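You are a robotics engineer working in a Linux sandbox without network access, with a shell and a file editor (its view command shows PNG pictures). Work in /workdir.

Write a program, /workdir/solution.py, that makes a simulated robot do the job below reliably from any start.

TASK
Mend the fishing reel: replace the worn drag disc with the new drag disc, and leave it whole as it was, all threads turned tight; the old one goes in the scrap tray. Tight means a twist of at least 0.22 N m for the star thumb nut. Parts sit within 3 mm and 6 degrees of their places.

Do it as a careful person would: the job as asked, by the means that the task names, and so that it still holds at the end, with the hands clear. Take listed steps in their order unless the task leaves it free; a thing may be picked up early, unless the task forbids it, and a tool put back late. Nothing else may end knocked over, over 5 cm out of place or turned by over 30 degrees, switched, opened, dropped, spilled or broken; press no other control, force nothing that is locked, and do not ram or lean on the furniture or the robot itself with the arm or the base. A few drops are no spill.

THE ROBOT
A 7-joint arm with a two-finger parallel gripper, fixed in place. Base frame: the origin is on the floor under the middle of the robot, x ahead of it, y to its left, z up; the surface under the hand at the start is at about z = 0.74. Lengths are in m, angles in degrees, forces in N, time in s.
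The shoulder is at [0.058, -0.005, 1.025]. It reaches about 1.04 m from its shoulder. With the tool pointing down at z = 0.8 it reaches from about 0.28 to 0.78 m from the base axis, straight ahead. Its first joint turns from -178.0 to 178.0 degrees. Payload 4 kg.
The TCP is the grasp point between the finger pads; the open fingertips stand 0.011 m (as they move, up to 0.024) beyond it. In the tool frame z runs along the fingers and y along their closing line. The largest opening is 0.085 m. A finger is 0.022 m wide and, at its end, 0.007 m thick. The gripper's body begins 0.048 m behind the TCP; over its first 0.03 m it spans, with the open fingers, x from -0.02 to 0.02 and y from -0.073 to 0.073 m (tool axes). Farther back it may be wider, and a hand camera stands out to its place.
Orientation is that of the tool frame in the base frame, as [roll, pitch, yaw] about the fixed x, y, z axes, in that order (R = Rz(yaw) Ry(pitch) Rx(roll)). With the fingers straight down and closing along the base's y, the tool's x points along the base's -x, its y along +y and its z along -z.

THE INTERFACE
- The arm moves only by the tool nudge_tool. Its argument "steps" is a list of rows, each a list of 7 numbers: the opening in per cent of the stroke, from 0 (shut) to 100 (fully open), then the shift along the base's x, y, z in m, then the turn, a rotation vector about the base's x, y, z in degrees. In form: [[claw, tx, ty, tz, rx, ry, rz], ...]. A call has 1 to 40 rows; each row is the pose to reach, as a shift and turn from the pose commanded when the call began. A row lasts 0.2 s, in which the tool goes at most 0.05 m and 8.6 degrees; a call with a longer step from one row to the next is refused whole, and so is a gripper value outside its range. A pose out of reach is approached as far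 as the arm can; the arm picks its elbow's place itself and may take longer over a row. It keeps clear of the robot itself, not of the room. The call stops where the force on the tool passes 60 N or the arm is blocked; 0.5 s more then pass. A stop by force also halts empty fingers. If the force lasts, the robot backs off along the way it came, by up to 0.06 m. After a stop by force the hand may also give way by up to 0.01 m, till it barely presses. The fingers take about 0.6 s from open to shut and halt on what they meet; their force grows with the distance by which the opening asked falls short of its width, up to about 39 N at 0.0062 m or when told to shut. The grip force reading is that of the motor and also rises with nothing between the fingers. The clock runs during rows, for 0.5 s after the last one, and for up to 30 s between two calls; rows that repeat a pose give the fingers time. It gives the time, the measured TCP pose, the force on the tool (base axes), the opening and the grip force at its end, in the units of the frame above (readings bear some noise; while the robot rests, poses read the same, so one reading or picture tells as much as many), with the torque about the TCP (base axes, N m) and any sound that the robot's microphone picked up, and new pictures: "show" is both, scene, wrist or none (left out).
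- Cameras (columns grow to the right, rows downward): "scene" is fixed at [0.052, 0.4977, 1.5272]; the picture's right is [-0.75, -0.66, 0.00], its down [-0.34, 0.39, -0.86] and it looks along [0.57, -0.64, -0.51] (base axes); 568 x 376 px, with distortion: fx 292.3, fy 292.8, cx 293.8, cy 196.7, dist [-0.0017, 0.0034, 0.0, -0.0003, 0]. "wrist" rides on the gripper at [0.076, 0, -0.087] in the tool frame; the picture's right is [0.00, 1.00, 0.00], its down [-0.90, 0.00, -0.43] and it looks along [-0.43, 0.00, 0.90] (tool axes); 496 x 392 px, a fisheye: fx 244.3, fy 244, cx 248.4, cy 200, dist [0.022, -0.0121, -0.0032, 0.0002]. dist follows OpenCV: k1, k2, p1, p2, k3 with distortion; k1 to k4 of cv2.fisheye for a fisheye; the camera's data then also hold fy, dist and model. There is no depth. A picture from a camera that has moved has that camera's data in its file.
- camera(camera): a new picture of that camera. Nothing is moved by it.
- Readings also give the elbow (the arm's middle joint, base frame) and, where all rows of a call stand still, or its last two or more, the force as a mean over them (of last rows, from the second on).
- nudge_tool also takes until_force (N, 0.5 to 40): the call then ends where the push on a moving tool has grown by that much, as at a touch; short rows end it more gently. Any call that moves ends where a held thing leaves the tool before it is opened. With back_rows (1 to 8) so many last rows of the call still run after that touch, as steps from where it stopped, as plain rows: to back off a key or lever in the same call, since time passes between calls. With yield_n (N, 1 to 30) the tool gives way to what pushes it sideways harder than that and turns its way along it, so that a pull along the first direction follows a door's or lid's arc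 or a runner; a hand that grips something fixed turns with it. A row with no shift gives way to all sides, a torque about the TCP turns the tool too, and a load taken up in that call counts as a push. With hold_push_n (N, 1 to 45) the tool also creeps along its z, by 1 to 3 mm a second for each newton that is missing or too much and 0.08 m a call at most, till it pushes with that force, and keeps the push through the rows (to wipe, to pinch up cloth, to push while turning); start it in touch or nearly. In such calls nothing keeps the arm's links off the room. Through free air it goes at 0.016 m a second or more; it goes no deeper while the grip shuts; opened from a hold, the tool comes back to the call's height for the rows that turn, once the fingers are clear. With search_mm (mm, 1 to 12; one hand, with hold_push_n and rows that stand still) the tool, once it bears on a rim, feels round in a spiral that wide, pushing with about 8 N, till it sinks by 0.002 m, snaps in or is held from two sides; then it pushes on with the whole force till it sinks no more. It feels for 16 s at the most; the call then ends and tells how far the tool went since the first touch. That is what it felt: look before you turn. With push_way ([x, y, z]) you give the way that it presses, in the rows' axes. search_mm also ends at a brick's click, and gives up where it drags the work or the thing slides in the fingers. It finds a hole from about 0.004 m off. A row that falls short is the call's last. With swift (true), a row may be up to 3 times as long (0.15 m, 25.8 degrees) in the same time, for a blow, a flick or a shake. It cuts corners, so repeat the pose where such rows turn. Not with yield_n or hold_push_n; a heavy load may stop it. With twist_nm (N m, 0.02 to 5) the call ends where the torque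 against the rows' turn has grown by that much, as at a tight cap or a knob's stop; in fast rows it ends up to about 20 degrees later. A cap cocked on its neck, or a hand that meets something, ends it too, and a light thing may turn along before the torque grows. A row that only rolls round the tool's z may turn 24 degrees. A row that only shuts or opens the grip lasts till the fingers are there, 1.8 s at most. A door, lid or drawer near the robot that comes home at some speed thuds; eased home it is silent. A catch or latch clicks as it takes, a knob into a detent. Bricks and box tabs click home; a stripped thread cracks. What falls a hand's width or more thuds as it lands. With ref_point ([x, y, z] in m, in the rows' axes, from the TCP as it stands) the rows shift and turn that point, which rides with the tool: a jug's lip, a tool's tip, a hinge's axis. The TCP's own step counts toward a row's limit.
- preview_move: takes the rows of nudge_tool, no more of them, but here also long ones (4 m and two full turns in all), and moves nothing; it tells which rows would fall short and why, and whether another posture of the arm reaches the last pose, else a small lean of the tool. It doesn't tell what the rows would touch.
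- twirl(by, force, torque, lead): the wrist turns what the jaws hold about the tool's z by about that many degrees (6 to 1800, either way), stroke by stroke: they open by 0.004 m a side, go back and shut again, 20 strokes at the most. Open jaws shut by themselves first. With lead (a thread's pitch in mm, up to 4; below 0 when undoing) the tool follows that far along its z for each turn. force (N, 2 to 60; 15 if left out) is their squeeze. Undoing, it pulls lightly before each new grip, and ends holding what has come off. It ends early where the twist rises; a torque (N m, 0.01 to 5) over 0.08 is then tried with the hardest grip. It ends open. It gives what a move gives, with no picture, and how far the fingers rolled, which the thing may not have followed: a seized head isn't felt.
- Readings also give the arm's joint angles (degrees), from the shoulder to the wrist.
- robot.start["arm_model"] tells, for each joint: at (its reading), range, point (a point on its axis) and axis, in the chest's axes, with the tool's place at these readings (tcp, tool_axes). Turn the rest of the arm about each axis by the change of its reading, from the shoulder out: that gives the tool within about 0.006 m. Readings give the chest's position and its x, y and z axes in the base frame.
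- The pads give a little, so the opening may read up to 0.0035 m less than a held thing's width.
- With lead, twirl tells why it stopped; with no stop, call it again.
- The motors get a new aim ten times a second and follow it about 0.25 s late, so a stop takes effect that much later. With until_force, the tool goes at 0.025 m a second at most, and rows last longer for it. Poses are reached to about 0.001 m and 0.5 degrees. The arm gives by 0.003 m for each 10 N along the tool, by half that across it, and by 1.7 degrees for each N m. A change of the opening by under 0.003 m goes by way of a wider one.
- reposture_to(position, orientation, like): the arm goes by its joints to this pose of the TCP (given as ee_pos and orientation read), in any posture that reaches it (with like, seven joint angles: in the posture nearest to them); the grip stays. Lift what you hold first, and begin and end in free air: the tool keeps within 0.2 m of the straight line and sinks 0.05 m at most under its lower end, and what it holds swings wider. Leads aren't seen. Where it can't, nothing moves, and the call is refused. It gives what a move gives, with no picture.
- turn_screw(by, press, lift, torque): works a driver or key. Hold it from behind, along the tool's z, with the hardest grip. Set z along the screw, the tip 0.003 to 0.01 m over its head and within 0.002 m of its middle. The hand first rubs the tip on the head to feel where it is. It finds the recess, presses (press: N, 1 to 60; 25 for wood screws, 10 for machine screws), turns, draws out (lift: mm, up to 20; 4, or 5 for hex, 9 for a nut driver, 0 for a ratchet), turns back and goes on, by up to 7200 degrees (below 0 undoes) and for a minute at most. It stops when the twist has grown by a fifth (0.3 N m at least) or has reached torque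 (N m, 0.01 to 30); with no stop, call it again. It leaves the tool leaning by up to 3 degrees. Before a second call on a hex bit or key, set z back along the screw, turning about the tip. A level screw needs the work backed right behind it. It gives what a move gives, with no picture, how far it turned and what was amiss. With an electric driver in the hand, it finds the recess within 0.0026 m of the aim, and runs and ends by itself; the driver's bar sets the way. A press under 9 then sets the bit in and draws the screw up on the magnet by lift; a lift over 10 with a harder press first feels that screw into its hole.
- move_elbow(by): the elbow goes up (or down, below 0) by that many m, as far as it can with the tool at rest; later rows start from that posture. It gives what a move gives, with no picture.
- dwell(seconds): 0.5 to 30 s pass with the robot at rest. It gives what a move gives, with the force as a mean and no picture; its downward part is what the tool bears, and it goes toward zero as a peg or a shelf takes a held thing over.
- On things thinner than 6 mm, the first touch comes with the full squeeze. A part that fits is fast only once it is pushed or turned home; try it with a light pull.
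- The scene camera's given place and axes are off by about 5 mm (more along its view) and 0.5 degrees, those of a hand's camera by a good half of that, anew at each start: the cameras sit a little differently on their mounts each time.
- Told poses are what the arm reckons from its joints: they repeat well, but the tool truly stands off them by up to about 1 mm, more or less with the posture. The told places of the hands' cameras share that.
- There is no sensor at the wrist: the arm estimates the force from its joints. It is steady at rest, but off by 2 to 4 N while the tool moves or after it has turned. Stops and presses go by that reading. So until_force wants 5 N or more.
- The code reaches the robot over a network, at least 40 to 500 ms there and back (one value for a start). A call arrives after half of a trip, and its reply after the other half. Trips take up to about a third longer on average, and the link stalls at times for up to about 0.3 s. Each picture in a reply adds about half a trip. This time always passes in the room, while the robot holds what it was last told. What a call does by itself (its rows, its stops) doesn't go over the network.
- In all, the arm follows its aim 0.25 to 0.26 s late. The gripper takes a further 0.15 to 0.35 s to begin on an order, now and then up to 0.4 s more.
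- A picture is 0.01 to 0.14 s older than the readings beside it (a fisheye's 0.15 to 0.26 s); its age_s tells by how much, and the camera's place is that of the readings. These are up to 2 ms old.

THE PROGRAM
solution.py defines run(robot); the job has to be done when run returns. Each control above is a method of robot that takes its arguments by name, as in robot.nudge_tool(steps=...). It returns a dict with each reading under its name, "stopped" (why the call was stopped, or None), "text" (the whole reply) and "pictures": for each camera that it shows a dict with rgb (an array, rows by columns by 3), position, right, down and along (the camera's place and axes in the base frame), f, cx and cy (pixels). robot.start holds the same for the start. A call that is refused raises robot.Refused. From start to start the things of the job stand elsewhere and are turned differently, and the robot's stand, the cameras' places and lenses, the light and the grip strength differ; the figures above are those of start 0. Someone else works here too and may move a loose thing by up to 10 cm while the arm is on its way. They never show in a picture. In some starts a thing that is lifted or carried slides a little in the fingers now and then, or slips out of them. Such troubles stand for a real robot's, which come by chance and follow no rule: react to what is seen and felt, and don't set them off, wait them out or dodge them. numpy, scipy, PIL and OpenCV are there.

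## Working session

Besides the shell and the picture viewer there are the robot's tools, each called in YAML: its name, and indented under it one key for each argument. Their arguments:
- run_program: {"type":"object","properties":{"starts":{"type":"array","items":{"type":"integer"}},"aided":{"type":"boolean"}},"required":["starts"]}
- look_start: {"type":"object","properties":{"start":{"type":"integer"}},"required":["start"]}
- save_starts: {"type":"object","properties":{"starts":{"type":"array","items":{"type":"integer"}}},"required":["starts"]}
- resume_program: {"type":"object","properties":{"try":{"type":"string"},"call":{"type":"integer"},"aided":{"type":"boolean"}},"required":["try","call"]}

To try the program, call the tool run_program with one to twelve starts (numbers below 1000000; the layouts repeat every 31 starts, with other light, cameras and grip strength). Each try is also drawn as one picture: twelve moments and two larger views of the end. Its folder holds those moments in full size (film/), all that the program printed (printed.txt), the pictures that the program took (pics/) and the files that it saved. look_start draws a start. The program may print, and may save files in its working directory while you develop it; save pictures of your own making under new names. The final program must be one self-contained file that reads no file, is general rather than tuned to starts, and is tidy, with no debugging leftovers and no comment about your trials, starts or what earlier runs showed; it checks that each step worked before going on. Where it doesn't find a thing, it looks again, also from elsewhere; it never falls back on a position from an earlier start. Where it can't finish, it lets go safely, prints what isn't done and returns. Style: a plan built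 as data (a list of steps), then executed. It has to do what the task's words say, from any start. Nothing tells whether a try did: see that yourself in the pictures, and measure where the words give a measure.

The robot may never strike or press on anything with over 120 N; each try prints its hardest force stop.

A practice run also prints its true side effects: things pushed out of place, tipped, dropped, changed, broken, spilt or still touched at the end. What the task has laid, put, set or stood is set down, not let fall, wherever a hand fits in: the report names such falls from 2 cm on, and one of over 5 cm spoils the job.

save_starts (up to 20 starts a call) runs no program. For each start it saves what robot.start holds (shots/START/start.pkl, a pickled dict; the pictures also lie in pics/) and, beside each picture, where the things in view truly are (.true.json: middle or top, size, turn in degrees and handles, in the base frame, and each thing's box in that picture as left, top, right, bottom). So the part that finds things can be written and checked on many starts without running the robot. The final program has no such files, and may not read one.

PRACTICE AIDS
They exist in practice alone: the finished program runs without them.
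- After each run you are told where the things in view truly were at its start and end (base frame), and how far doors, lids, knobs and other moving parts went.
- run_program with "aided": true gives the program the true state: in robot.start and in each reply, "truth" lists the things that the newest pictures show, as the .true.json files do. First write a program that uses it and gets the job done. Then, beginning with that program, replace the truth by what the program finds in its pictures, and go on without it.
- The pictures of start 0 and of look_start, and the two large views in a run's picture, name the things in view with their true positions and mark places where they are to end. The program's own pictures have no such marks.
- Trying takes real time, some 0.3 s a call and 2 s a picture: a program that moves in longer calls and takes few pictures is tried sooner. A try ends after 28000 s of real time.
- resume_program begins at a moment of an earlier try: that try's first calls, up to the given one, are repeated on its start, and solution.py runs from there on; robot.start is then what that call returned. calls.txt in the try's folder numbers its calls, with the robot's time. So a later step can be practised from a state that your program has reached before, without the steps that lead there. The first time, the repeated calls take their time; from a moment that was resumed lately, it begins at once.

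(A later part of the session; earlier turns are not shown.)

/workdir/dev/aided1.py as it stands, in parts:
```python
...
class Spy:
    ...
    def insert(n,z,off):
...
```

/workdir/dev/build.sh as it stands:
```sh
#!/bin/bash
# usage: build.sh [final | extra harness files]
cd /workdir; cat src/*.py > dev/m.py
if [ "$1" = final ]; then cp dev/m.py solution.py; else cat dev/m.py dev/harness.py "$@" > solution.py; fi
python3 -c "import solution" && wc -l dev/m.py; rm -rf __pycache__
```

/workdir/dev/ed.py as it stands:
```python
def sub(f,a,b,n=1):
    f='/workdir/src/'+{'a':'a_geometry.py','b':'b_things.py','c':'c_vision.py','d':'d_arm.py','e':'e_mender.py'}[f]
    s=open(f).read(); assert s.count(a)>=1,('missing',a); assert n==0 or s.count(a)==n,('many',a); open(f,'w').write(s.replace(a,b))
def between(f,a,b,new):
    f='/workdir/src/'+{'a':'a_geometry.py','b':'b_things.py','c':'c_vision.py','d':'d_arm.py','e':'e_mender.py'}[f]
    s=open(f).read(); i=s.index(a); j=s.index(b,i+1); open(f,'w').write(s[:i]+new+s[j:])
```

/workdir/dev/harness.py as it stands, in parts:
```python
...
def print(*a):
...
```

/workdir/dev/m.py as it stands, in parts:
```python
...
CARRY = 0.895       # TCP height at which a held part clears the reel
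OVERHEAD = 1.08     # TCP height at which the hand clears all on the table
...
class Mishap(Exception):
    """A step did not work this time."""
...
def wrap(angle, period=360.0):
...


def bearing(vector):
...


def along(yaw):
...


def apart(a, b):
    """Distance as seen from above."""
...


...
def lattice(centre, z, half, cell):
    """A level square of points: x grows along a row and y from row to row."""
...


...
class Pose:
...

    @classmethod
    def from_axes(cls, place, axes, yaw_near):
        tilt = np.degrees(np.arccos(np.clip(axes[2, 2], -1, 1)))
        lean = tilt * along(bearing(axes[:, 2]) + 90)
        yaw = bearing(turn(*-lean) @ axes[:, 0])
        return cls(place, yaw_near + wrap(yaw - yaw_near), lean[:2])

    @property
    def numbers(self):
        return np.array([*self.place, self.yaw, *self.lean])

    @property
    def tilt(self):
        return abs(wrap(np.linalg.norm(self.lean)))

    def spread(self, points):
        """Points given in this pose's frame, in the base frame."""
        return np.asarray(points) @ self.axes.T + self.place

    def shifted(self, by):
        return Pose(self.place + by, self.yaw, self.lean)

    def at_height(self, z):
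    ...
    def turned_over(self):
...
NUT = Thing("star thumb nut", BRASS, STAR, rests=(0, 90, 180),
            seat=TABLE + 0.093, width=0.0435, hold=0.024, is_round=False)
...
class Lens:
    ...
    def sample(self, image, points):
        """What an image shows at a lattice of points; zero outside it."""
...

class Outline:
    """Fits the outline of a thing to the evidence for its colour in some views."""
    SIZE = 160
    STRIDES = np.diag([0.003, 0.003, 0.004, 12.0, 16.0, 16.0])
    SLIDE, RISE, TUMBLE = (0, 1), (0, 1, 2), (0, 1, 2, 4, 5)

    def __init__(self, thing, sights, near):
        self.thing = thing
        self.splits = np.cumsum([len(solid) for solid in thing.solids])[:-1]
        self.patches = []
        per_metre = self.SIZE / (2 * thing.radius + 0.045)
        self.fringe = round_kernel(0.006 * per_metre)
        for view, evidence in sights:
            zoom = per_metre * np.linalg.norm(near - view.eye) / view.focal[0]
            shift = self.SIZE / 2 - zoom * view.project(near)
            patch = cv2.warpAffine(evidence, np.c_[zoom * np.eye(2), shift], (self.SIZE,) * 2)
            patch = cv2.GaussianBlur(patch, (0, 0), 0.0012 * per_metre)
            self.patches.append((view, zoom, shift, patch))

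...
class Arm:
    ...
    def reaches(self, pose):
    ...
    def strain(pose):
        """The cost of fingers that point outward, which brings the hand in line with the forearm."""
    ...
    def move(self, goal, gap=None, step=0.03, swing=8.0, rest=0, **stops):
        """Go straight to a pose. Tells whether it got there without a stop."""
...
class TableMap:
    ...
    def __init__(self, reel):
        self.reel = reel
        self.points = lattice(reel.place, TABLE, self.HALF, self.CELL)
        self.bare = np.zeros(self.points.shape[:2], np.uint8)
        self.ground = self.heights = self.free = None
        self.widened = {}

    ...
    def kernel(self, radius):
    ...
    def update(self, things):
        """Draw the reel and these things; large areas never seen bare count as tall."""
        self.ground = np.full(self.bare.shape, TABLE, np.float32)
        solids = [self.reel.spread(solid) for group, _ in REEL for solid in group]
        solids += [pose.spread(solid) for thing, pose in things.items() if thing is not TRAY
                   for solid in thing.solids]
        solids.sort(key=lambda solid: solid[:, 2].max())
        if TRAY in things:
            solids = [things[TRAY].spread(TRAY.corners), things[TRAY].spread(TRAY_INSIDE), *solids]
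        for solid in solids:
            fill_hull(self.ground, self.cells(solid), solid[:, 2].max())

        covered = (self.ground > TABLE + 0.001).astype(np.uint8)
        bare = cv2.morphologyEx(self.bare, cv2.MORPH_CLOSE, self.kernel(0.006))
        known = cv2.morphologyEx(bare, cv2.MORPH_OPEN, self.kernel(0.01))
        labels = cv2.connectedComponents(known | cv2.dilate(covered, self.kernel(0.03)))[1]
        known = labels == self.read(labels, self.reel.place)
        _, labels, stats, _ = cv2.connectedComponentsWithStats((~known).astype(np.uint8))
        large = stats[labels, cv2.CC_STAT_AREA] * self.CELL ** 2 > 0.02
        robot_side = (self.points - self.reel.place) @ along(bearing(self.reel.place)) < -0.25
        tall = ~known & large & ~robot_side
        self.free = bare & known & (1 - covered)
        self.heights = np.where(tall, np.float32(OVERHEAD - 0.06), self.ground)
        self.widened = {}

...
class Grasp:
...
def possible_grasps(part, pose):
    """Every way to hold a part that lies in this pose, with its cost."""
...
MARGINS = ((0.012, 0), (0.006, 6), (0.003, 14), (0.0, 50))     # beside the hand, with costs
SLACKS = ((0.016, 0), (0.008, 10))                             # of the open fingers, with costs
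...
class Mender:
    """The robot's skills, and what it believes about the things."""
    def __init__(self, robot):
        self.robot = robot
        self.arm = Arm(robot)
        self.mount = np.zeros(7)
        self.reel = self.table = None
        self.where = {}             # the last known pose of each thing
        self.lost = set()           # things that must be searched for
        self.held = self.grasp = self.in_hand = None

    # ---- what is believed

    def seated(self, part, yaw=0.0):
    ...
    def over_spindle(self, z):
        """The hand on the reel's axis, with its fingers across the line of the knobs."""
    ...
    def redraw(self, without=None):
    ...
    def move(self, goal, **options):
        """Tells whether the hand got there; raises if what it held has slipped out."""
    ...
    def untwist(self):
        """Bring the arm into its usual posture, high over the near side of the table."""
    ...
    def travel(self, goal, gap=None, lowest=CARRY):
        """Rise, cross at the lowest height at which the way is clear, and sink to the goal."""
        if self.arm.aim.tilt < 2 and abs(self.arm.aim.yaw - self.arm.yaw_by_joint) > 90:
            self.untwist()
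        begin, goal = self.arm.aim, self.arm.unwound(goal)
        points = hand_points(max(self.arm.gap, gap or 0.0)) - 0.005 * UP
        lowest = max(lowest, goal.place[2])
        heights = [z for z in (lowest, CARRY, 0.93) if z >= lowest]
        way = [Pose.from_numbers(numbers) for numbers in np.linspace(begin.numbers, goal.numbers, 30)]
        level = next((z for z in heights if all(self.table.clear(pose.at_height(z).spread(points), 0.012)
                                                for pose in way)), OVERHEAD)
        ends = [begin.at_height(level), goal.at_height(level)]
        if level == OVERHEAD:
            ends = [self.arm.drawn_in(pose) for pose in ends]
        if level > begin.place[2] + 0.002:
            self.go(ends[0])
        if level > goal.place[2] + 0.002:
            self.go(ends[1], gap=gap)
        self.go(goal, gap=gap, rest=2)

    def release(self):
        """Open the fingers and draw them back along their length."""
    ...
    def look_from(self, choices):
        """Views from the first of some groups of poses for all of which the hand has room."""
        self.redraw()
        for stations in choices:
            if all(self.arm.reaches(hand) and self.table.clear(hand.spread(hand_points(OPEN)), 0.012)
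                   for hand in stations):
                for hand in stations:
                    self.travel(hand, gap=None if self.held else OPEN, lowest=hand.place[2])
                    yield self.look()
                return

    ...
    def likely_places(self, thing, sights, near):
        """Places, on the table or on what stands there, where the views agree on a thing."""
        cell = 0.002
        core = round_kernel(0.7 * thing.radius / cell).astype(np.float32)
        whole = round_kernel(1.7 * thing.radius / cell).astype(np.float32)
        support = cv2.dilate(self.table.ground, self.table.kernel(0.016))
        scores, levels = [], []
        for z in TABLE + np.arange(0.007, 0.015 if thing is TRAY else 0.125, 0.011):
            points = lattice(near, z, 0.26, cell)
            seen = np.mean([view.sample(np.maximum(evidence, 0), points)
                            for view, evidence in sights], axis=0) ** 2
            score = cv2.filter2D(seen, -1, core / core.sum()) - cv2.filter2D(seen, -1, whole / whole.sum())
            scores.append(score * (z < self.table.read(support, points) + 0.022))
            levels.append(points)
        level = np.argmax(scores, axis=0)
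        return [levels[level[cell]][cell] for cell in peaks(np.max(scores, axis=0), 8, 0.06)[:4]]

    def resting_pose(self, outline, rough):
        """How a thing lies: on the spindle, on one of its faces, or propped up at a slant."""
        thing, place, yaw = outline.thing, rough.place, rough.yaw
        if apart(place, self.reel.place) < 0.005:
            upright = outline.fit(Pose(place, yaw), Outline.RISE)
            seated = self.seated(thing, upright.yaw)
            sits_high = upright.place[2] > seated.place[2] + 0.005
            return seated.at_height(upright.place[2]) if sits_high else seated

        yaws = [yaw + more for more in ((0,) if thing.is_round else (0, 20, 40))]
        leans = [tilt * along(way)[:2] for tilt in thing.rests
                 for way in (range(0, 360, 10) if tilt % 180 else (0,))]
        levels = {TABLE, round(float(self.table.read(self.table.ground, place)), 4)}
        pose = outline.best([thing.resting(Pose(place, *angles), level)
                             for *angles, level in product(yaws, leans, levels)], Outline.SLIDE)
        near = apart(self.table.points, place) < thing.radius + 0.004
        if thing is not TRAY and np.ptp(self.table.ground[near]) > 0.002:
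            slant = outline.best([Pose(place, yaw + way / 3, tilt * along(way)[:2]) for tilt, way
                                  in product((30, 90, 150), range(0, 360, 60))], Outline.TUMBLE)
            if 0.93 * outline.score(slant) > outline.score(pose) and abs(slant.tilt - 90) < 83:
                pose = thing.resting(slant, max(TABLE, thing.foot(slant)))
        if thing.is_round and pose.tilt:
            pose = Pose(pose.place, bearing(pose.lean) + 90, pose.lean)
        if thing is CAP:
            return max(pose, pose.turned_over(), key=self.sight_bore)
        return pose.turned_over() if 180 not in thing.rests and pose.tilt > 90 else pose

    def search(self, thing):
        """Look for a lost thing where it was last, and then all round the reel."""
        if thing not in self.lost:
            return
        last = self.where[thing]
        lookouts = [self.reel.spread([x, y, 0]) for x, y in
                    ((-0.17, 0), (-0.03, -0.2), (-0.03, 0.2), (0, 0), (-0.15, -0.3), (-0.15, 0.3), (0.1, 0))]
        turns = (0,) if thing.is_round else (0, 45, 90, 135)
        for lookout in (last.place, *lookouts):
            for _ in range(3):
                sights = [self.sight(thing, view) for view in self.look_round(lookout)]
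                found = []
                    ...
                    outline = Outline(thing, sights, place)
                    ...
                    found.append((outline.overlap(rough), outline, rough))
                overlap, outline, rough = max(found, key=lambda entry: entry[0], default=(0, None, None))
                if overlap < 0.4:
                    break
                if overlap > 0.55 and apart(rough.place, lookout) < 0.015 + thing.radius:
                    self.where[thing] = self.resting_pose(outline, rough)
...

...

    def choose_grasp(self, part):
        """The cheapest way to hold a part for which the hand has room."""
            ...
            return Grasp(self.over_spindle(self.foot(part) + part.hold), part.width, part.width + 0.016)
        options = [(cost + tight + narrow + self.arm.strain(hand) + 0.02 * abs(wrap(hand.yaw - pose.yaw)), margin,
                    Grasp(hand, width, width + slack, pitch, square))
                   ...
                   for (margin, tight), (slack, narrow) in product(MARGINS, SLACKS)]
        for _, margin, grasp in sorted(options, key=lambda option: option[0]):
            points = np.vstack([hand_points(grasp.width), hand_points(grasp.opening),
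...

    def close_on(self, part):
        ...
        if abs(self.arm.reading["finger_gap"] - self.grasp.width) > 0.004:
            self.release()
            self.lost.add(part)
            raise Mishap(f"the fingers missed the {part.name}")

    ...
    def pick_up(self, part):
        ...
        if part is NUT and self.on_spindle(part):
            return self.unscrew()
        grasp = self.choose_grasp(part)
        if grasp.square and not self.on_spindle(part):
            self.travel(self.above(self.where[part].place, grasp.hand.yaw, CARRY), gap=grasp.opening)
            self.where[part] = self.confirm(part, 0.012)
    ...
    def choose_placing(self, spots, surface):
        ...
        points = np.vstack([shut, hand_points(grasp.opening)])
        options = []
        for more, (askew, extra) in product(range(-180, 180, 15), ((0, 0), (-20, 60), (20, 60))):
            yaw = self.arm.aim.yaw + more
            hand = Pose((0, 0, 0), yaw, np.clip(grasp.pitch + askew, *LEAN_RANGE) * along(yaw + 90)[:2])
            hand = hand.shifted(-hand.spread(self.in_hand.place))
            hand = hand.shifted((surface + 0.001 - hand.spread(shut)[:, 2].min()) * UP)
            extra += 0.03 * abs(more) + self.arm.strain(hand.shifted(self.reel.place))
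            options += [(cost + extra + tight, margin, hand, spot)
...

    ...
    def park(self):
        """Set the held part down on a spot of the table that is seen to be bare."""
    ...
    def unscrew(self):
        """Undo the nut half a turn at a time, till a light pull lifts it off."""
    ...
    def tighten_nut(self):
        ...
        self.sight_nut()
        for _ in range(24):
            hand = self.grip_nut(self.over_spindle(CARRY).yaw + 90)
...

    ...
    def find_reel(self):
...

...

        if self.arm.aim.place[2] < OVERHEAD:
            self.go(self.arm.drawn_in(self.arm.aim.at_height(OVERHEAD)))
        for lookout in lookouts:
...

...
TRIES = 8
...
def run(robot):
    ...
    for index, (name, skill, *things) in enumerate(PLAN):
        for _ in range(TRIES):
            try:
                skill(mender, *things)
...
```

View /workdir/pics/a.png

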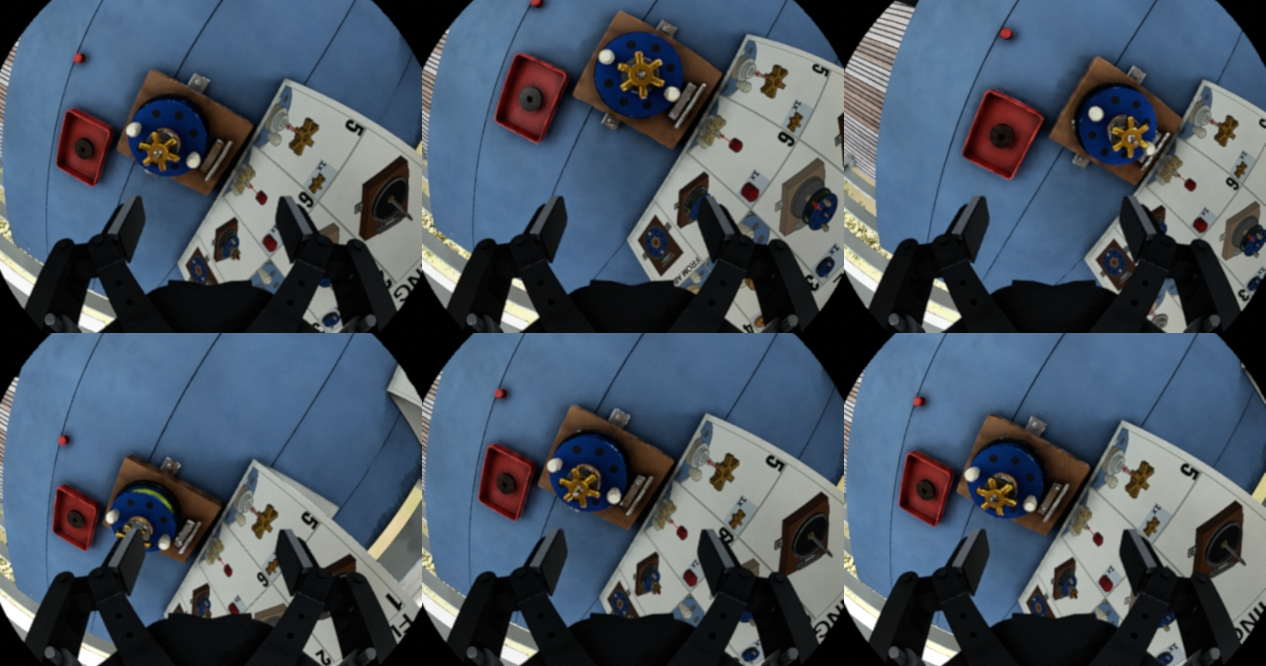

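```bash
cd /workdir/dev; cat > /tmp/e1.py <<'E'
import sys; sys.path.insert(0,'/workdir/dev')
from ed import *
sub('c','''class Outline:
''','''def hub_step(views, nut):
    """How far the top of the nut's hub stands over that of its arms."""
    def height(inner, outer):
        def agreement(z):
            points = lattice(nut.place, z, outer, 0.0005)
            ring = (apart(points, nut.place) >= inner) & (apart(points, nut.place) < outer)
            return np.corrcoef([view.sample(view.rgb, points)[ring] @ [1, 0, -1]
                                for view in views]).sum()
        return max(nut.place[2] + np.arange(-0.004, 0.012, 0.0002), key=agreement)

    return height(0.0, 0.008) - height(0.012, 0.027)


class Outline:
''')
sub('c','''        self.thing = thing
        self.splits''','''        self.thing = thing
        self.views = [view for view, _ in sights]
        self.splits''')
sub('e','''        return pose.turned_over() if 180 not in thing.rests and pose.tilt > 90 else pose
''','''        upward = pose.turned_over() if pose.tilt > 90 else pose
        if thing is NUT and upward.tilt == 0:
            return upward.turned_over() if hub_step(outline.views, pose) > 0.0027 else upward
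        return pose if 180 in thing.rests else upward
''')
sub('d','''        self.free = bare & known & (1 - covered)
        self.heights = np.where(tall, np''','''        self.free = bare & known & (1 - covered)
        self.heights = np.where(self.tall, np''')
sub('d','        tall = ~known','        self.tall = ~known')
sub('d','self.ground = self.heights = self.free = None','self.ground = self.tall = self.heights = self.free = None')
sub('e','''        support = cv2.dilate(self.table.ground, self.table.kernel(0.016))
''','''        self.redraw()
        support = cv2.dilate(self.table.ground, self.table.kernel(0.016)) * ~self.table.tall
''')
sub('e','''                overlap, outline, rough = max(found, key=lambda entry: entry[0], default=(0, None, None))
                if overlap < 0.4:
                    break
''','''                found = [entry for entry in found if entry[0] > 0.4]
                if not found:
                    break
                overlap, outline, rough = max(found, key=lambda entry: entry[0] - apart(entry[2].place, lookout) / 2)
''')
sub('d','''    @property
    def pose(self):''','''    @property
    def twisted(self):
        """Whether the hand stands upright, but with the shoulder or the wrist flipped."""
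        shoulder = self.reading["joint angles"][0] - bearing(self.aim.place - self.shoulder)
        return self.aim.tilt < 2 and max(abs(shoulder), abs(self.aim.yaw - self.yaw_by_joint)) > 100

    @property
    def pose(self):''')
sub('e','if self.arm.aim.tilt < 2 and abs(self.arm.aim.yaw - self.arm.yaw_by_joint) > 90:','if self.arm.twisted:')
sub('e','''        if self.arm.aim.place[2] < OVERHEAD:
''','''        if self.arm.twisted:
            self.untwist()
        if self.arm.aim.place[2] < OVERHEAD:
''')
sub('e','''        self.release()
        raise Mishap("the nut did not become tight")''','''        self.unscrew()
        self.park()
        self.lost.add(NUT)
        raise Mishap("the nut did not become tight")''')
sub('e','for _ in range(24):','for _ in range(18):')
sub('e','''        self.held = self.grasp = self.in_hand = None
''','''        self.held = self.grasp = self.in_hand = None
        self.setbacks = 0           # failed tries at the present step
        self.dice = np.random.default_rng(0)
''')
sub('e','''    def choose_grasp(self, part):''','''    def dislike(self, hand):
        """A pose's cost to the arm. After setbacks chance has a share, so that others get tried."""
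        return self.arm.strain(hand) + 25 * max(self.setbacks - 1, 0) * self.dice.random()

    def choose_grasp(self, part):''')
between('e','        options = [(cost + tight + narrow','''        for _, margin, grasp in sorted(''','''        options = []
        for cost, hand, width, pitch, square in possible_grasps(part, pose):
            if self.arm.reaches(hand) and self.arm.reaches(hand.at_height(CARRY)):
                cost += 0.02 * abs(wrap(hand.yaw - pose.yaw)) + self.dislike(hand) * (0.1 if square else 1)
                options += [(cost + tight + narrow, margin, Grasp(hand, width, width + slack, pitch, square))
                            for (margin, tight), (slack, narrow) in product(MARGINS, SLACKS)]
''')
sub('e','self.arm.strain(hand.shifted(self.reel.place))','self.dislike(hand.shifted(self.reel.place))')
sub('e','''        for _ in range(TRIES):
''','''        for mender.setbacks in range(TRIES):
''')
E
python3 /tmp/e1.py
cat > x_drop.py <<'E'

_pu=Mender.pick_up; DONE=set(); RNG=[]
def pick_up(m,part):
    _pu(m,part)
    if not RNG: RNG.append(np.random.default_rng(int(abs(m.robot.start['ee_pos'][0]*1e4+m.mount[0]*1e7))+SEED))
    f=sys._getframe(1); names=[]
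    while f: names.append(f.f_code.co_name); f=f.f_back
    key=(part.name,'put_on' in names)
    if key in DONE or RNG[0].random()>PDROP: DONE.add(key); return
    DONE.add(key); r=RNG[0].uniform(0.008,0.085); a=RNG[0].uniform(-80,80)
    m.travel(m.over_spindle(CARRY).shifted(r*along(m.reel.yaw+180+a)))
    print('DROP',part.name,round(r*1000),round(a))
    m.arm.move(m.arm.aim,gap=part.width+.012); m.move(m.arm.aim,gap=0.0,rest=3)
Mender.pick_up=pick_up
SEED=0; PDROP=0.6; TRIES=6
E
cd ..; dev/build.sh dev/x_drop.py
```

```text
1309 dev/m.py
```

run_program:
  starts: [24,23,25,26,27,30,0,1]
  aided: true

```text
start 24: the program ran to its end; ended at 1031 s after 525 calls; force stops 0; side effects: none; picture: runs/022_start24/film.png
truly, at the start (base frame, m): reel spool middle [0.56, -0.03, 0.799], turned -90.0 degrees; new drag disc middle [0.476, 0.091, 0.744], turned -103.0 degrees; pressure plate middle [0.56, -0.03, 0.826], turned -90.0 degrees; star thumb nut middle [0.56, -0.03, 0.839], turned -90.0 degrees; spindle cap middle [0.56, -0.03, 0.856], turned -90.0 degrees; worn drag disc middle [0.56, -0.03, 0.815], turned -90.0 degrees; reel scrap top [0.585, -0.261, 0.744], turned -111.0 degrees; reel leaflet middle [0.784, 0.018, 0.873], turned -85.0 degrees
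truly, at the end (base frame, m): reel spool middle [0.56, -0.03, 0.799], turned -90.0 degrees; new drag disc middle [0.561, -0.03, 0.815], turned 108.0 degrees; pressure plate middle [0.56, -0.03, 0.826], turned -138.0 degrees; star thumb nut middle [0.56, -0.03, 0.839], turned 83.0 degrees; spindle cap middle [0.56, -0.03, 0.856], turned 5.0 degrees; worn drag disc middle [0.586, -0.26, 0.748], turned -114.0 degrees; reel scrap top [0.585, -0.261, 0.744], turned -111.0 degrees; reel leaflet middle [0.784, 0.018, 0.873], turned -85.0 degrees; scrap tray middle [0.585, -0.261, 0.751], turned -111.0 degrees
DROP spindle cap 41 50
Trouble in the step 'pull the spindle cap off and set it aside': the spindle cap slipped out of the fingers
DROP star thumb nut 84 5
Trouble in the step 'unscrew the star thumb nut and set it aside': the star thumb nut slipped out of the fingers
DROP pressure plate 61 47
Trouble in the step 'lift the pressure plate off and set it aside': the pressure plate slipped out of the fingers
DROP new drag disc 78 -14
Trouble in the step 'put the new drag disc on': the new drag disc slipped out of the fingers
DROP star thumb nut 13 28
Trouble in the step 'put the star thumb nut back and turn it tight': the star thumb nut slipped out of the fingers
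TWIST [0.32, 0.39, 0.67] 0.52 0.71 0.0435 0.833
The reel is mended, and the worn disc lies in the scrap tray.
cpu 35 calls 525 clock 1030.8

start 23: the program ran to its end; ended at 1202 s after 642 calls; force stops 0; side effects: none; picture: runs/022_start23/film.png
truly, at the start (base frame, m): reel spool middle [0.18, 0.61, 0.799], turned 0.0 degrees; new drag disc middle [0.056, 0.642, 0.744], turned -172.0 degrees; pressure plate middle [0.18, 0.61, 0.826], turned 0.0 degrees; star thumb nut middle [0.18, 0.61, 0.839], turned 0.0 degrees; spindle cap middle [0.18, 0.61, 0.856], turned 0.0 degrees; worn drag disc middle [0.18, 0.61, 0.815], turned 0.0 degrees; reel scrap top [0.421, 0.557, 0.744], turned 40.0 degrees
truly, at the end (base frame, m): reel spool middle [0.18, 0.611, 0.799], turned 0.0 degrees; pressure plate middle [0.18, 0.609, 0.826], turned 70.0 degrees; star thumb nut middle [0.18, 0.61, 0.839], turned 57.0 degrees; spindle cap middle [0.18, 0.61, 0.856], turned -133.0 degrees; worn drag disc middle [0.42, 0.559, 0.748], turned 16.0 degrees; reel scrap top [0.421, 0.557, 0.744], turned 40.0 degrees; scrap tray middle [0.421, 0.557, 0.751], turned 40.0 degrees; reel leaflet middle [0.107, 0.929, 0.873], turned 0.0 degrees
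DROP pressure plate 11 18
Trouble in the step 'lift the pressure plate off and set it aside': the pressure plate slipped out of the fingers
Trouble in the step 'put the pressure plate back': the pressure plate slipped out of the fingers
Trouble in the step 'put the pressure plate back': the fingers missed the pressure plate
TWIST [0.49, 0.53, 0.5] -0.0 0.0 0.043 0.8388457267409982
TWIST [0.57, 0.71, 0.7] 0.51 0.59 0.0437 0.833
Trouble in the step 'put the spindle cap back and press it home': the spindle cap slipped out of the fingers
Trouble in the step 'put the spindle cap back and press it home': the spindle cap slipped out of the fingers
The reel is mended, and the worn disc lies in the scrap tray.
cpu 47 calls 642 clock 1202.4

start 25: the program ran to its end; ended at 1247 s after 545 calls; force stops 0; side effects: none; picture: runs/022_start25/film.png
truly, at the start (base frame, m): reel spool middle [0.558, 0.446, 0.799], turned -45.0 degrees; new drag disc middle [0.404, 0.356, 0.744], turned 75.0 degrees; pressure plate middle [0.558, 0.446, 0.826], turned -45.0 degrees; star thumb nut middle [0.558, 0.446, 0.839], turned -45.0 degrees; spindle cap middle [0.558, 0.446, 0.856], turned -45.0 degrees; worn drag disc middle [0.558, 0.446, 0.815], turned -45.0 degrees; reel scrap top [0.592, 0.252, 0.744], turned -72.0 degrees; scrap tray middle [0.592, 0.252, 0.751], turned -72.0 degrees
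truly, at the end (base frame, m): reel spool middle [0.559, 0.446, 0.799], turned -44.0 degrees; new drag disc middle [0.559, 0.446, 0.815], turned 77.0 degrees; pressure plate middle [0.559, 0.445, 0.826], turned -3.0 degrees; star thumb nut middle [0.558, 0.446, 0.839], turned 126.0 degrees; spindle cap middle [0.558, 0.446, 0.856], turned -45.0 degrees; worn drag disc middle [0.594, 0.254, 0.748], turned -26.0 degrees; reel scrap top [0.592, 0.252, 0.744], turned -72.0 degrees; scrap tray middle [0.592, 0.252, 0.751], turned -72.0 degrees
DROP star thumb nut 38 34
Trouble in the step 'unscrew the star thumb nut and set it aside': the star thumb nut slipped out of the fingers
DROP pressure plate 42 -39
Trouble in the step 'lift the pressure plate off and set it aside': the pressure plate slipped out of the fingers
DROP worn drag disc 79 -31
Trouble in the step 'lay the worn drag disc in the scrap tray': the worn drag disc slipped out of the fingers
DROP pressure plate 22 73
Trouble in the step 'put the pressure plate back': the pressure plate slipped out of the fingers
DROP star thumb nut 26 -55
Trouble in the step 'put the star thumb nut back and turn it tight': the star thumb nut slipped out of the fingers
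TWIST [0.42, 0.37, 0.3] 0.07 0.0 0.0432 0.8394338594088037
TWIST [0.33, 0.39, 0.43] 0.0 -0.06 0.0432 0.833627192742137
TWIST [0.52, 0.49, 0.8] 0.24 0.41 0.0432 0.833
TWIST [0.49, 0.79, 0.79] 0.65 0.76 0.0436 0.833
The reel is mended, and the worn disc lies in the scrap tray.
cpu 38 calls 545 clock 1246.5

start 26: the program ran to its end; ended at 1512 s after 756 calls; force stops 0; side effects: none; picture: runs/022_start26/film.png
truly, at the start (base frame, m): reel spool middle [0.488, 0.446, 0.799], turned -45.0 degrees; new drag disc middle [0.356, 0.492, 0.744], turned 45.0 degrees; pressure plate middle [0.488, 0.446, 0.826], turned -45.0 degrees; star thumb nut middle [0.488, 0.446, 0.839], turned -45.0 degrees; spindle cap middle [0.488, 0.446, 0.856], turned -45.0 degrees; worn drag disc middle [0.488, 0.446, 0.815], turned -45.0 degrees; reel scrap top [0.599, 0.291, 0.744], turned -38.0 degrees
truly, at the end (base frame, m): reel spool middle [0.488, 0.446, 0.799], turned -45.0 degrees; new drag disc middle [0.487, 0.446, 0.815], turned 58.0 degrees; pressure plate middle [0.488, 0.446, 0.826], turned -42.0 degrees; star thumb nut middle [0.488, 0.446, 0.839], turned -102.0 degrees; spindle cap middle [0.488, 0.446, 0.856], turned -113.0 degrees; worn drag disc middle [0.6, 0.293, 0.748], turned -130.0 degrees; reel scrap top [0.599, 0.291, 0.744], turned -38.0 degrees; reel leaflet middle [0.682, 0.631, 0.873], turned -52.0 degrees; scrap tray middle [0.599, 0.291, 0.751], turned -38.0 degrees
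DROP spindle cap 58 -6
Trouble in the step 'pull the spindle cap off and set it aside': the spindle cap slipped out of the fingers
DROP pressure plate 36 50
Trouble in the step 'lift the pressure plate off and set it aside': the pressure plate slipped out of the fingers
DROP worn drag disc 57 53
Trouble in the step 'lay the worn drag disc in the scrap tray': the worn drag disc slipped out of the fingers
Trouble in the step 'lay the worn drag disc in the scrap tray': there is no room to grip the worn drag disc
Trouble in the step 'lay the worn drag disc in the scrap tray': there is no room to grip the worn drag disc
Trouble in the step 'lay the worn drag disc in the scrap tray': there is no room to grip the worn drag disc
DROP new drag disc 75 -6
Trouble in the step 'put the new drag disc on': the new drag disc slipped out of the fingers
Trouble in the step 'put the new drag disc on': the new drag disc is not where it should be
DROP star thumb nut 67 -49
Trouble in the step 'put the star thumb nut back and turn it tight': the star thumb nut slipped out of the fingers
TWIST [0.56, 0.47, 0.59] 0.36 0.53 0.0432 0.833
The reel is mended, and the worn disc lies in the scrap tray.
cpu 74 calls 756 clock 1511.9

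start 27: the program ran to its end; ended at 523 s after 289 calls; force stops 0; side effects: reel disc worn was dropped, not set down; picture: runs/022_start27/film.png
truly, at the start (base frame, m): reel spool middle [0.558, 0.446, 0.799], turned -45.0 degrees; new drag disc middle [0.466, 0.417, 0.744], turned -121.0 degrees; pressure plate middle [0.558, 0.446, 0.826], turned -45.0 degrees; star thumb nut middle [0.558, 0.446, 0.839], turned -45.0 degrees; spindle cap middle [0.558, 0.446, 0.856], turned -45.0 degrees; worn drag disc middle [0.558, 0.446, 0.815], turned -45.0 degrees; reel scrap top [0.518, 0.277, 0.744], turned -70.0 degrees; scrap tray middle [0.518, 0.277, 0.751], turned -70.0 degrees
truly, at the end (base frame, m): reel spool middle [0.558, 0.446, 0.799], turned -45.0 degrees; new drag disc middle [0.466, 0.417, 0.744], turned -121.0 degrees; pressure plate middle [0.383, 0.365, 0.746], turned -44.0 degrees; star thumb nut middle [0.433, 0.532, 0.746], turned 61.0 degrees; spindle cap middle [0.408, 0.508, 0.747], turned -45.0 degrees; worn drag disc middle [0.378, 0.642, 0.758], turned -82.0 degrees; reel scrap top [0.518, 0.277, 0.744], turned -70.0 degrees; scrap tray middle [0.518, 0.277, 0.751], turned -70.0 degrees; reel leaflet middle [0.841, 0.56, 0.873], turned -63.0 degrees
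DROP star thumb nut 77 -64
Trouble in the step 'unscrew the star thumb nut and set it aside': the star thumb nut slipped out of the fingers
DROP worn drag disc 15 -67
Trouble in the step 'lay the worn drag disc in the scrap tray': the worn drag disc slipped out of the fingers
Trouble in the step 'lay the worn drag disc in the scrap tray': the fingers missed the worn drag disc
Trouble in the step 'lay the worn drag disc in the scrap tray': the fingers missed the worn drag disc
Trouble in the step 'lay the worn drag disc in the scrap tray': the fingers missed the worn drag disc
Trouble in the step 'lay the worn drag disc in the scrap tray': the fingers missed the worn drag disc
Trouble in the step 'lay the worn drag disc in the scrap tray': the fingers missed the worn drag disc
Not done: lay the worn drag disc in the scrap tray; put the new drag disc on; put the pressure plate back; put the star thumb nut back and turn it tight; put the spindle cap back and press it home; take the hand away
cpu 27 calls 289 clock 522.6

start 30: the program ran to its end; ended at 3362 s after 1551 calls; force stops 0; side effects: none; picture: runs/022_start30/film.png
truly, at the start (base frame, m): reel spool middle [0.08, 0.61, 0.799], turned 0.0 degrees; new drag disc middle [0.102, 0.501, 0.744], turned 71.0 degrees; pressure plate middle [0.08, 0.61, 0.826], turned 0.0 degrees; star thumb nut middle [0.08, 0.61, 0.839], turned 0.0 degrees; spindle cap middle [0.08, 0.61, 0.856], turned 0.0 degrees; worn drag disc middle [0.08, 0.61, 0.815], turned 0.0 degrees; reel scrap top [0.26, 0.567, 0.744], turned -28.0 degrees
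truly, at the end (base frame, m): reel spool middle [0.08, 0.61, 0.799], turned 0.0 degrees; new drag disc middle [0.08, 0.61, 0.815], turned -80.0 degrees; pressure plate middle [0.08, 0.61, 0.826], turned 0.0 degrees; star thumb nut middle [0.112, 0.467, 0.746], turned -144.0 degrees; spindle cap middle [0.016, 0.467, 0.747], turned 0.0 degrees; worn drag disc middle [0.26, 0.568, 0.748], turned 17.0 degrees; reel scrap top [0.26, 0.567, 0.744], turned -28.0 degrees; scrap tray middle [0.26, 0.567, 0.751], turned -28.0 degrees
d turn it tight': the nut did not become tight
TWIST [0.34, 0.39, 0.51] -0.06 0.0 0.0432 0.8397567133546618
TWIST [0.49, 0.41, 0.53] 0.01 0.0 0.0432 0.8395283800213285
TWIST [0.58, 0.52, 0.54] 0.03 0.0 0.0432 0.8392780466879951
TWIST [0.47, 0.47, 0.51] 0.06 0.0 0.0432 0.8388687136455502
TWIST [0.46, 0.55, 0.54] 0.1 0.0 0.0432 0.8386090466879952
TWIST [0.54, 0.52, 0.48] 0.09 0.0 0.0432 0.8381150478515503
TWIST [0.38, 0.26, 0.34] -0.01 0.0 0.0432 0.8379453800213285
TWIST [0.47, 0.58, 0.65] -0.04 0.0 0.0432 0.8376473806031056
TWIST [0.58, 0.47, 0.53] 0.12 0.0 0.0432 0.8373513800213285
TWIST [0.5, 0.41, 0.38] 0.06 0.0 0.0436 0.8372117133546618
TWIST [0.43, 0.41, 0.55] 0.07 0.29 0.0432 0.8361693794395514
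TWIST [0.43, 0.44, 0.55] -0.02 0.0 0.0432 0.8358300466879952
TWIST [0.52, 0.41, 0.41] 0.05 0.0 0.0432 0.8355817133546619
TWIST [0.53, 0.53, 0.52] 0.03 0.0 0.0436 0.8353473797304403
TWIST [0.42, 0.41, 0.47] 0.06 -0.06 0.0432 0.8349480466879953
TWIST [0.58, 0.44, 0.41] 0.04 0.0 0.0432 0.8348037127728848
TWIST [0.58, 0.62, 0.49] 0.09 0.0 0.0432 0.8343813794395515
Trouble in the step 'put the star thumb nut back and turn it tight': the nut did not become tight
TWIST [0.54, 0.47, 0.55] 0.04 0.0 0.0432 0.8397347127728847
TWIST [0.43, 0.39, 0.38] 0.05 0.0 0.0432 0.8392583800213285
TWIST [0.39, 0.32, 0.23] 0.15 0.0 0.0432 0.8389877133546618
TWIST [0.58, 0.56, 0.62] -0.0 0.0 0.0432 0.8386413794395513
TWIST [0.35, 0.28, 0.38] -0.1 0.0 0.0432 0.8383153800213284
TWIST [0.34, 0.36, 0.47] -0.04 0.0 0.0432 0.8381500461062179
TWIST [0.41, 0.44, 0.37] 0.07 0.0 0.0432 0.8378527133546617
TWIST [0.59, 0.49, 0.48] 0.16 0.0 0.0432 0.8375423800213284
TWIST [0.49, 0.42, 0.48] -0.03 0.0 0.0432 0.8372153806031055
TWIST [0.62, 0.62, 0.61] 0.14 0.0 0.0432 0.83688037973044
TWIST [0.48, 0.4, 0.45] -0.04 0.0 0.0432 0.836407046687995
TWIST [0.48, 0.48, 0.42] 0.07 -0.0 0.0432 0.8361447130637734
TWIST [0.55, 0.57, 0.62] -0.01 0.0 0.0432 0.8358297130637734
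TWIST [0.59, 0.47, 0.46] 0.07 0.0 0.0432 0.8354530472697722
TWIST [0.63, 0.63, 0.51] 0.14 0.0 0.0432 0.8350603800213284
TWIST [0.65, 0.6, 0.54] 0.12 0.06 0.0432 0.8346623803122167
TWIST [0.48, 0.48, 0.36] 0.17 0.0 0.0432 0.8343223808939952
TWIST [0.46, 0.44, 0.44] 0.03 0.0 0.0432 0.8341197133546617
Trouble in the step 'put the star thumb nut back and turn it tight': the nut did not become tight
Not done: put the star thumb nut back and turn it tight; put the spindle cap back and press it home; take the hand away
cpu 69 calls 1551 clock 3361.8

start 0: the program ran to its end; ended at 1595 s after 870 calls; force stops 0; side effects: none; picture: runs/022_start0/film.png
truly, at the start (base frame, m): reel spool middle [0.61, -0.08, 0.799], turned -90.0 degrees; new drag disc middle [0.483, 0.136, 0.744], turned -70.0 degrees; pressure plate middle [0.61, -0.08, 0.826], turned -90.0 degrees; star thumb nut middle [0.61, -0.08, 0.839], turned -90.0 degrees; spindle cap middle [0.61, -0.08, 0.856], turned -90.0 degrees; reel scrap top [0.624, -0.277, 0.744], turned -81.0 degrees
truly, at the end (base frame, m): reel spool middle [0.61, -0.08, 0.799], turned -90.0 degrees; pressure plate middle [0.611, -0.08, 0.826], turned -88.0 degrees; star thumb nut middle [0.61, -0.08, 0.839], turned 83.0 degrees; spindle cap middle [0.61, -0.08, 0.856], turned -33.0 degrees; worn drag disc middle [0.622, -0.279, 0.748], turned 156.0 degrees; reel scrap top [0.624, -0.277, 0.744], turned -81.0 degrees; scrap tray middle [0.624, -0.277, 0.751], turned -81.0 degrees; reel leaflet middle [0.912, -0.214, 0.873], turned -89.0 degrees
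DROP spindle cap 14 48
Trouble in the step 'pull the spindle cap off and set it aside': the spindle cap slipped out of the fingers
DROP star thumb nut 13 9
Trouble in the step 'unscrew the star thumb nut and set it aside': the star thumb nut slipped out of the fingers
DROP worn drag disc 52 -59
Trouble in the step 'lay the worn drag disc in the scrap tray': the worn drag disc slipped out of the fingers
Trouble in the step 'lay the worn drag disc in the scrap tray': the fingers missed the worn drag disc
DROP new drag disc 65 39
Trouble in the step 'put the new drag disc on': the new drag disc slipped out of the fingers
Trouble in the step 'put the new drag disc on': the new drag disc slipped out of the fingers
DROP star thumb nut 29 -39
Trouble in the step 'put the star thumb nut back and turn it tight': the star thumb nut slipped out of the fingers
TWIST [0.43, 0.48, 0.44] 0.33 0.35 0.0432 0.833
TWIST [0.32, 0.76, 0.61] 0.63 0.71 0.0435 0.833
DROP spindle cap 62 -50
Trouble in the step 'put the spindle cap back and press it home': the spindle cap slipped out of the fingers
Trouble in the step 'put the spindle cap back and press it home': the spindle cap did not go on the spindle
The reel is mended, and the worn disc lies in the scrap tray.
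cpu 72 calls 870 clock 1594.7

start 1: the program ran to its end; ended at 1112 s after 556 calls; force stops 0; side effects: none; picture: runs/022_start1/film.png
truly, at the start (base frame, m): reel spool middle [0.488, 0.445, 0.799], turned -45.0 degrees; new drag disc middle [0.373, 0.561, 0.744], turned -2.0 degrees; pressure plate middle [0.488, 0.445, 0.826], turned -45.0 degrees; star thumb nut middle [0.488, 0.445, 0.839], turned -45.0 degrees; spindle cap middle [0.488, 0.445, 0.856], turned -45.0 degrees; worn drag disc middle [0.488, 0.445, 0.815], turned -45.0 degrees; reel scrap top [0.642, 0.291, 0.744], turned -78.0 degrees
truly, at the end (base frame, m): reel spool middle [0.488, 0.445, 0.799], turned -45.0 degrees; pressure plate middle [0.487, 0.446, 0.826], turned -45.0 degrees; star thumb nut middle [0.488, 0.445, 0.839], turned 64.0 degrees; spindle cap middle [0.488, 0.445, 0.856], turned 150.0 degrees; worn drag disc middle [0.645, 0.293, 0.748], turned -44.0 degrees; reel scrap top [0.642, 0.291, 0.744], turned -78.0 degrees; reel leaflet middle [0.774, 0.529, 0.873], turned -42.0 degrees; scrap tray middle [0.642, 0.291, 0.751], turned -78.0 degrees
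DROP spindle cap 18 39
Trouble in the step 'pull the spindle cap off and set it aside': the spindle cap slipped out of the fingers
Trouble in the step 'pull the spindle cap off and set it aside': there is no room to grip the spindle cap
Trouble in the step 'pull the spindle cap off and set it aside': there is no room to grip the spindle cap
Trouble in the step 'pull the spindle cap off and set it aside': there is no room to grip the spindle cap
DROP star thumb nut 22 4
Trouble in the step 'unscrew the star thumb nut and set it aside': the star thumb nut slipped out of the fingers
DROP new drag disc 11 67
Trouble in the step 'put the new drag disc on': the new drag disc slipped out of the fingers
TWIST [0.62, 0.67, 0.73] 0.67 1.0 0.0437 0.833
The reel is mended, and the worn disc lies in the scrap tray.
cpu 52 calls 556 clock 1112.2
```

```bash
cd /workdir; L=runs/022_start30/log.txt; grep "unscrew\|close_on" $L | head -14 | cut -c1-200;  n=$(grep -n "TWIST" $L | head -1 | cut -d: -f1); sed -n "$((n-10)),$((n+32))p" $L | grep -v "PIC\|overlap\|closed" | cut -c1-230
```

```text
70 pick_up>close_on [0.0787, 0.6105, 0.8751] [-179.7, 0.1, 90.1] F [-1.5, 1.0, 1.1] T 0.11 g 0.0158 j 82 50 -13 62 10 69 -4 
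81 PIC set_aside>pick_up>pick_up>unscrew>sight_nut>confirm
83 unscrew>grip_nut [0.078, 0.6102, 0.8556] [-180.0, 0.0, 0.1] F [-2.0, 2.3, 3.0] T 0.12 g 0.0605 j 92 50 8 64 -7 66 -84 
84 grip_nut>close_on [0.0781, 0.6102, 0.8564] [179.9, 0.0, 0.1] F [-4.1, 0.7, 2.4] T -0.09 g 0.0432 j 92 50 8 64 -7 66 -84 
85 pick_up>unscrew [0.0789, 0.61, 0.8568] [179.9, -0.1, 171.8] F [-3.5, -7.2, 5.1] T -0.49 g 0.0432 j 74 54 -32 63 27 69 67 
86 pick_up>unscrew [0.0789, 0.6101, 0.8569] [179.9, -0.1, 179.9] F [-4.9, -8.6, 4.6] T -0.66 g 0.0432 j 74 55 -34 63 29 70 75 
87 pick_up>unscrew [0.0789, 0.6101, 0.8569] [179.9, -0.1, 179.9] F [-4.7, -7.1, -1.8] T -0.57 g 0.0432 j 73 55 -34 63 29 70 75 
88 pick_up>unscrew [0.0789, 0.6102, 0.8572] [179.8, -0.1, 179.9] F [-5.4, -9.6, 4.0] T -0.56 g 0.0601 j 74 55 -34 63 29 70 75 
89 unscrew>grip_nut [0.0789, 0.6099, 0.8573] [-179.9, -0.3, 7.6] F [-0.5, 0.1, 0.0] T -0.2 g 0.0601 j 91 50 6 64 -4 66 -78 
90 unscrew>grip_nut [0.0789, 0.6104, 0.8566] [180.0, 0.1, -0.3] F [-0.2, 1.3, 0.7] T -0.1 g 0.0601 j 91 50 7 64 -6 66 -84 
91 grip_nut>close_on [0.0784, 0.6101, 0.8569] [-179.8, -0.2, -0.1] F [-0.3, 1.3, 0.5] T -0.07 g 0.0432 j 92 50 8 64 -6 66 -84 
92 pick_up>unscrew [0.0788, 0.6101, 0.8575] [-179.8, -0.3, 172.1] F [-5.0, -7.4, 5.2] T -0.66 g 0.0432 j 74 55 -33 63 28 70 68 
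93 pick_up>unscrew [0.0788, 0.6101, 0.8576] [-179.8, -0.3, -179.9] F [-7.0, -7.8, 5.6] T -0.69 g 0.0432 j 73 55 -35 63 29 71 75 
94 pick_up>unscrew [0.0788, 0.6101, 0.8576] [-179.8, -0.3, -179.9] F [-6.7, -6.8, -0.7] T -0.76 g 0.0432 j 73 55 -35 63 29 71 75 
  # confirm d=0.8 star thumb nut at [ 79.24 610.34 846.  ] tilt 0 err [-0.76  0.34  0.  ] true tilt 0 dyaw -1
368 grip_nut>travel [0.0785, 0.6102, 0.8951] [179.9, 0.0, -150.3] F [-0.5, -13.8, 4.6] T -0.55 g 0.0601 j 75 52 -31 60 25 74 107 
369 tighten_nut>grip_nut [0.0788, 0.6104, 0.8632] [179.9, 0.0, -150.4] F [-3.2, -0.5, 0.6] T 0.05 g 0.0601 j 75 54 -31 63 26 70 106 
370 grip_nut>close_on [0.0788, 0.6102, 0.8637] [180.0, 0.0, -150.4] F [-3.0, -0.2, -0.3] T 0.0 g 0.0432 j 75 54 -31 62 26 70 106 
371 tighten_nut [0.0788, 0.6098, 0.8632] [-179.9, 0.0, 137.7] F [2.3, 7.3, -2.8] T 0.45 g 0.0432 j 81 51 -15 63 13 68 42 ['stopped in row 17: the torque grew by the amount asked; the commanded ']
372 tighten_nut [0.0788, 0.6098, 0.8632] [-179.9, 0.0, 134.7] F [2.3, 8.4, -4.0] T 0.71 g 0.0432 j 82 51 -15 63 12 68 39 
373 tighten_nut [0.0788, 0.6098, 0.8632] [-179.9, 0.0, 131.7] F [2.4, 7.7, -3.5] T 0.74 g 0.0432 j 82 51 -14 63 12 68 36 
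374 tighten_nut [0.0787, 0.6098, 0.8632] [-179.9, 0.0, 128.6] F [3.3, 7.7, -3.3] T 0.59 g 0.0432 j 82 51 -13 63 11 68 34 
375 tighten_nut [0.0788, 0.6098, 0.8632] [-179.9, 0.0, 128.6] F [3.2, 7.7, -3.4] T 0.56 g 0.0601 j 82 51 -13 63 11 68 34 
  #!! TWIST [0.71, 0.74, 0.59] 0.12 0.0 0.0432 0.8397303800213285
376 tighten_nut>grip_nut [0.0792, 0.6104, 0.8627] [-180.0, 0.2, -171.2] F [2.1, 4.5, -0.8] T 0.11 g 0.0601 j 76 53 -27 63 23 69 87 
377 grip_nut>close_on [0.0784, 0.6099, 0.8638] [-179.9, 0.2, -171.4] F [2.8, 2.8, -0.8] T 0.01 g 0.0432 j 76 53 -27 62 23 70 86 
378 tighten_nut [0.0786, 0.6101, 0.8635] [-179.9, 0.1, 124.1] F [0.8, 5.6, -3.7] T 0.4 g 0.0432 j 82 51 -13 63 11 68 29 ['stopped in row 15: the torque grew by the amount asked; the commanded ']
379 tighten_nut [0.0786, 0.6101, 0.8635] [-179.9, 0.1, 120.9] F [2.0, 7.1, -2.4] T 0.42 g 0.0432 j 82 51 -12 63 10 68 26 
380 tighten_nut [0.0786, 0.6101, 0.8635] [-179.9, 0.1, 118.2] F [2.6, 6.1, -2.3] T 0.36 g 0.0432 j 83 51 -12 63 10 68 24 
381 tighten_nut [0.0786, 0.6101, 0.8635] [-179.9, 0.1, 115.0] F [2.8, 6.1, -2.7] T 0.26 g 0.0432 j 83 51 -11 63 9 68 21 
382 tighten_nut [0.0786, 0.6101, 0.8635] [-179.9, 0.1, 115.0] F [2.2, 5.9, -2.6] T 0.25 g 0.0601 j 83 51 -11 63 9 68 21 
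  #!! TWIST [0.42, 0.36, 0.26] 0.1 0.0 0.0432 0.8394850463971067
383 tighten_nut>grip_nut [0.079, 0.6102, 0.863] [179.8, 0.1, 174.8] F [-2.4, 1.0, -0.8] T 0.13 g 0.0601 j 77 52 -25 63 21 69 74 
384 grip_nut>close_on [0.0785, 0.6101, 0.8628] [179.9, -0.1, 174.9] F [-1.0, 0.6, -0.6] T 0.05 g 0.0432 j 77 52 -25 63 21 69 74 
385 tighten_nut [0.0787, 0.6103, 0.8625] [179.9, -0.1, 87.9] F [5.1, 7.7, -5.0] T 0.42 g 0.0432 j 85 50 -6 63 5 67 -3 ['stopped in row 21: the torque grew by the amount asked; the commanded ']
386 tighten_nut [0.0787, 0.6103, 0.8625] [179.9, -0.1, 85.1] F [4.7, 7.4, -4.6] T 0.48 g 0.0432 j 86 50 -5 63 4 67 -6 
387 tighten_nut [0.0787, 0.6103, 0.8625] [179.9, -0.1, 82.5] F [5.5, 6.9, -3.9] T 0.51 g 0.0432 j 86 50 -5 63 4 67 -8 
388 tighten_nut [0.0787, 0.6103, 0.8625] [179.9, -0.1, 79.3] F [4.4, 7.6, -4.5] T 0.48 g 0.0432 j 86 50 -4 63 3 67 -11 
389 tighten_nut [0.0787, 0.6104, 0.8627] [179.9, -0.1, 79.3] F [6.2, 8.4, -5.0] T 0.55 g 0.0601 j 86 50 -4 63 3 67 -11 
  #!! TWIST [0.48, 0.51, 0.48] -0.06 0.0 0.0432 0.8391660463971068
390 tighten_nut>grip_nut [0.0785, 0.6103, 0.8627] [179.8, 0.1, -160.5] F [1.1, -1.5, 0.6] T -0.13 g 0.0601 j 74 54 -32 63 27 70 95 
391 grip_nut>close_on [0.0782, 0.6098, 0.8626] [180.0, 0.0, -160.5] F [0.3, -2.4, 0.8] T -0.14 g 0.0432 j 74 54 -32 63 27 70 95 
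392 tighten_nut [0.0784, 0.6102, 0.8624] [-179.9, 0.0, 141.5] F [2.8, 5.3, -1.7] T 0.42 g 0.0432 j 79 52 -20 63 16 68 43 ['stopped in row 15: the torque grew by the amount asked; the commanded ']
393 tighten_nut [0.0784, 0.6102, 0.8624] [-179.9, 0.0, 138.3] F [3.7, 5.6, -2.4] T 0.47 g 0.0432 j 80 52 -19 63 16 68 41 
394 tighten_nut [0.0784, 0.6102, 0.8624] [-179.9, 0.0, 135.3] F [2.5, 5.1, -1.6] T 0.53 g 0.0432 j 80 52 -18 63 15 68 38 
395 tighten_nut [0.0784, 0.6102, 0.8623] [-179.9, -0.1, 132.4] F [1.6, 5.5, -2.1] T 0.3 g 0.0432 j 80 51 -18 63 15 68 35 
396 tighten_nut [0.0784, 0.6103, 0.8625] [-179.9, -0.1, 132.4] F [1.0, 4.5, -2.1] T 0.39 g 0.0601 j 80 51 -18 63 15 68 35 
  #!! TWIST [0.47, 0.53, 0.3] 0.04 0.0 0.0432 0.8389430469788836
397 tighten_nut>grip_nut [0.0787, 0.6105, 0.8616] [179.7, 0.0, -167.4] F [-0.4, 0.4, 1.2] T 0.08 g 0.0601 j 74 54 -31 63 27 70 88 
398 grip_nut>close_on [0.0779, 0.6099, 0.8623] [-179.9, 0.1, -167.6] F [-0.8, 1.3, 0.8] T -0.02 g 0.0432 j 75 54 -31 63 27 70 88 
399 tighten_nut [0.0785, 0.6107, 0.8619] [-179.8, 0.1, 102.5] F [4.0, 8.8, -4.0] T 0.48 g 0.0432 j 83 51 -12 63 10 68 9 ['stopped in row 21: the torque grew by the amount asked; the commanded ']
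400 tighten_nut [0.0786, 0.6107, 0.8619] [-179.8, 0.1, 99.9] F [4.8, 7.6, -4.4] T 0.67 g 0.0432 j 83 51 -11 63 9 67 6 
```

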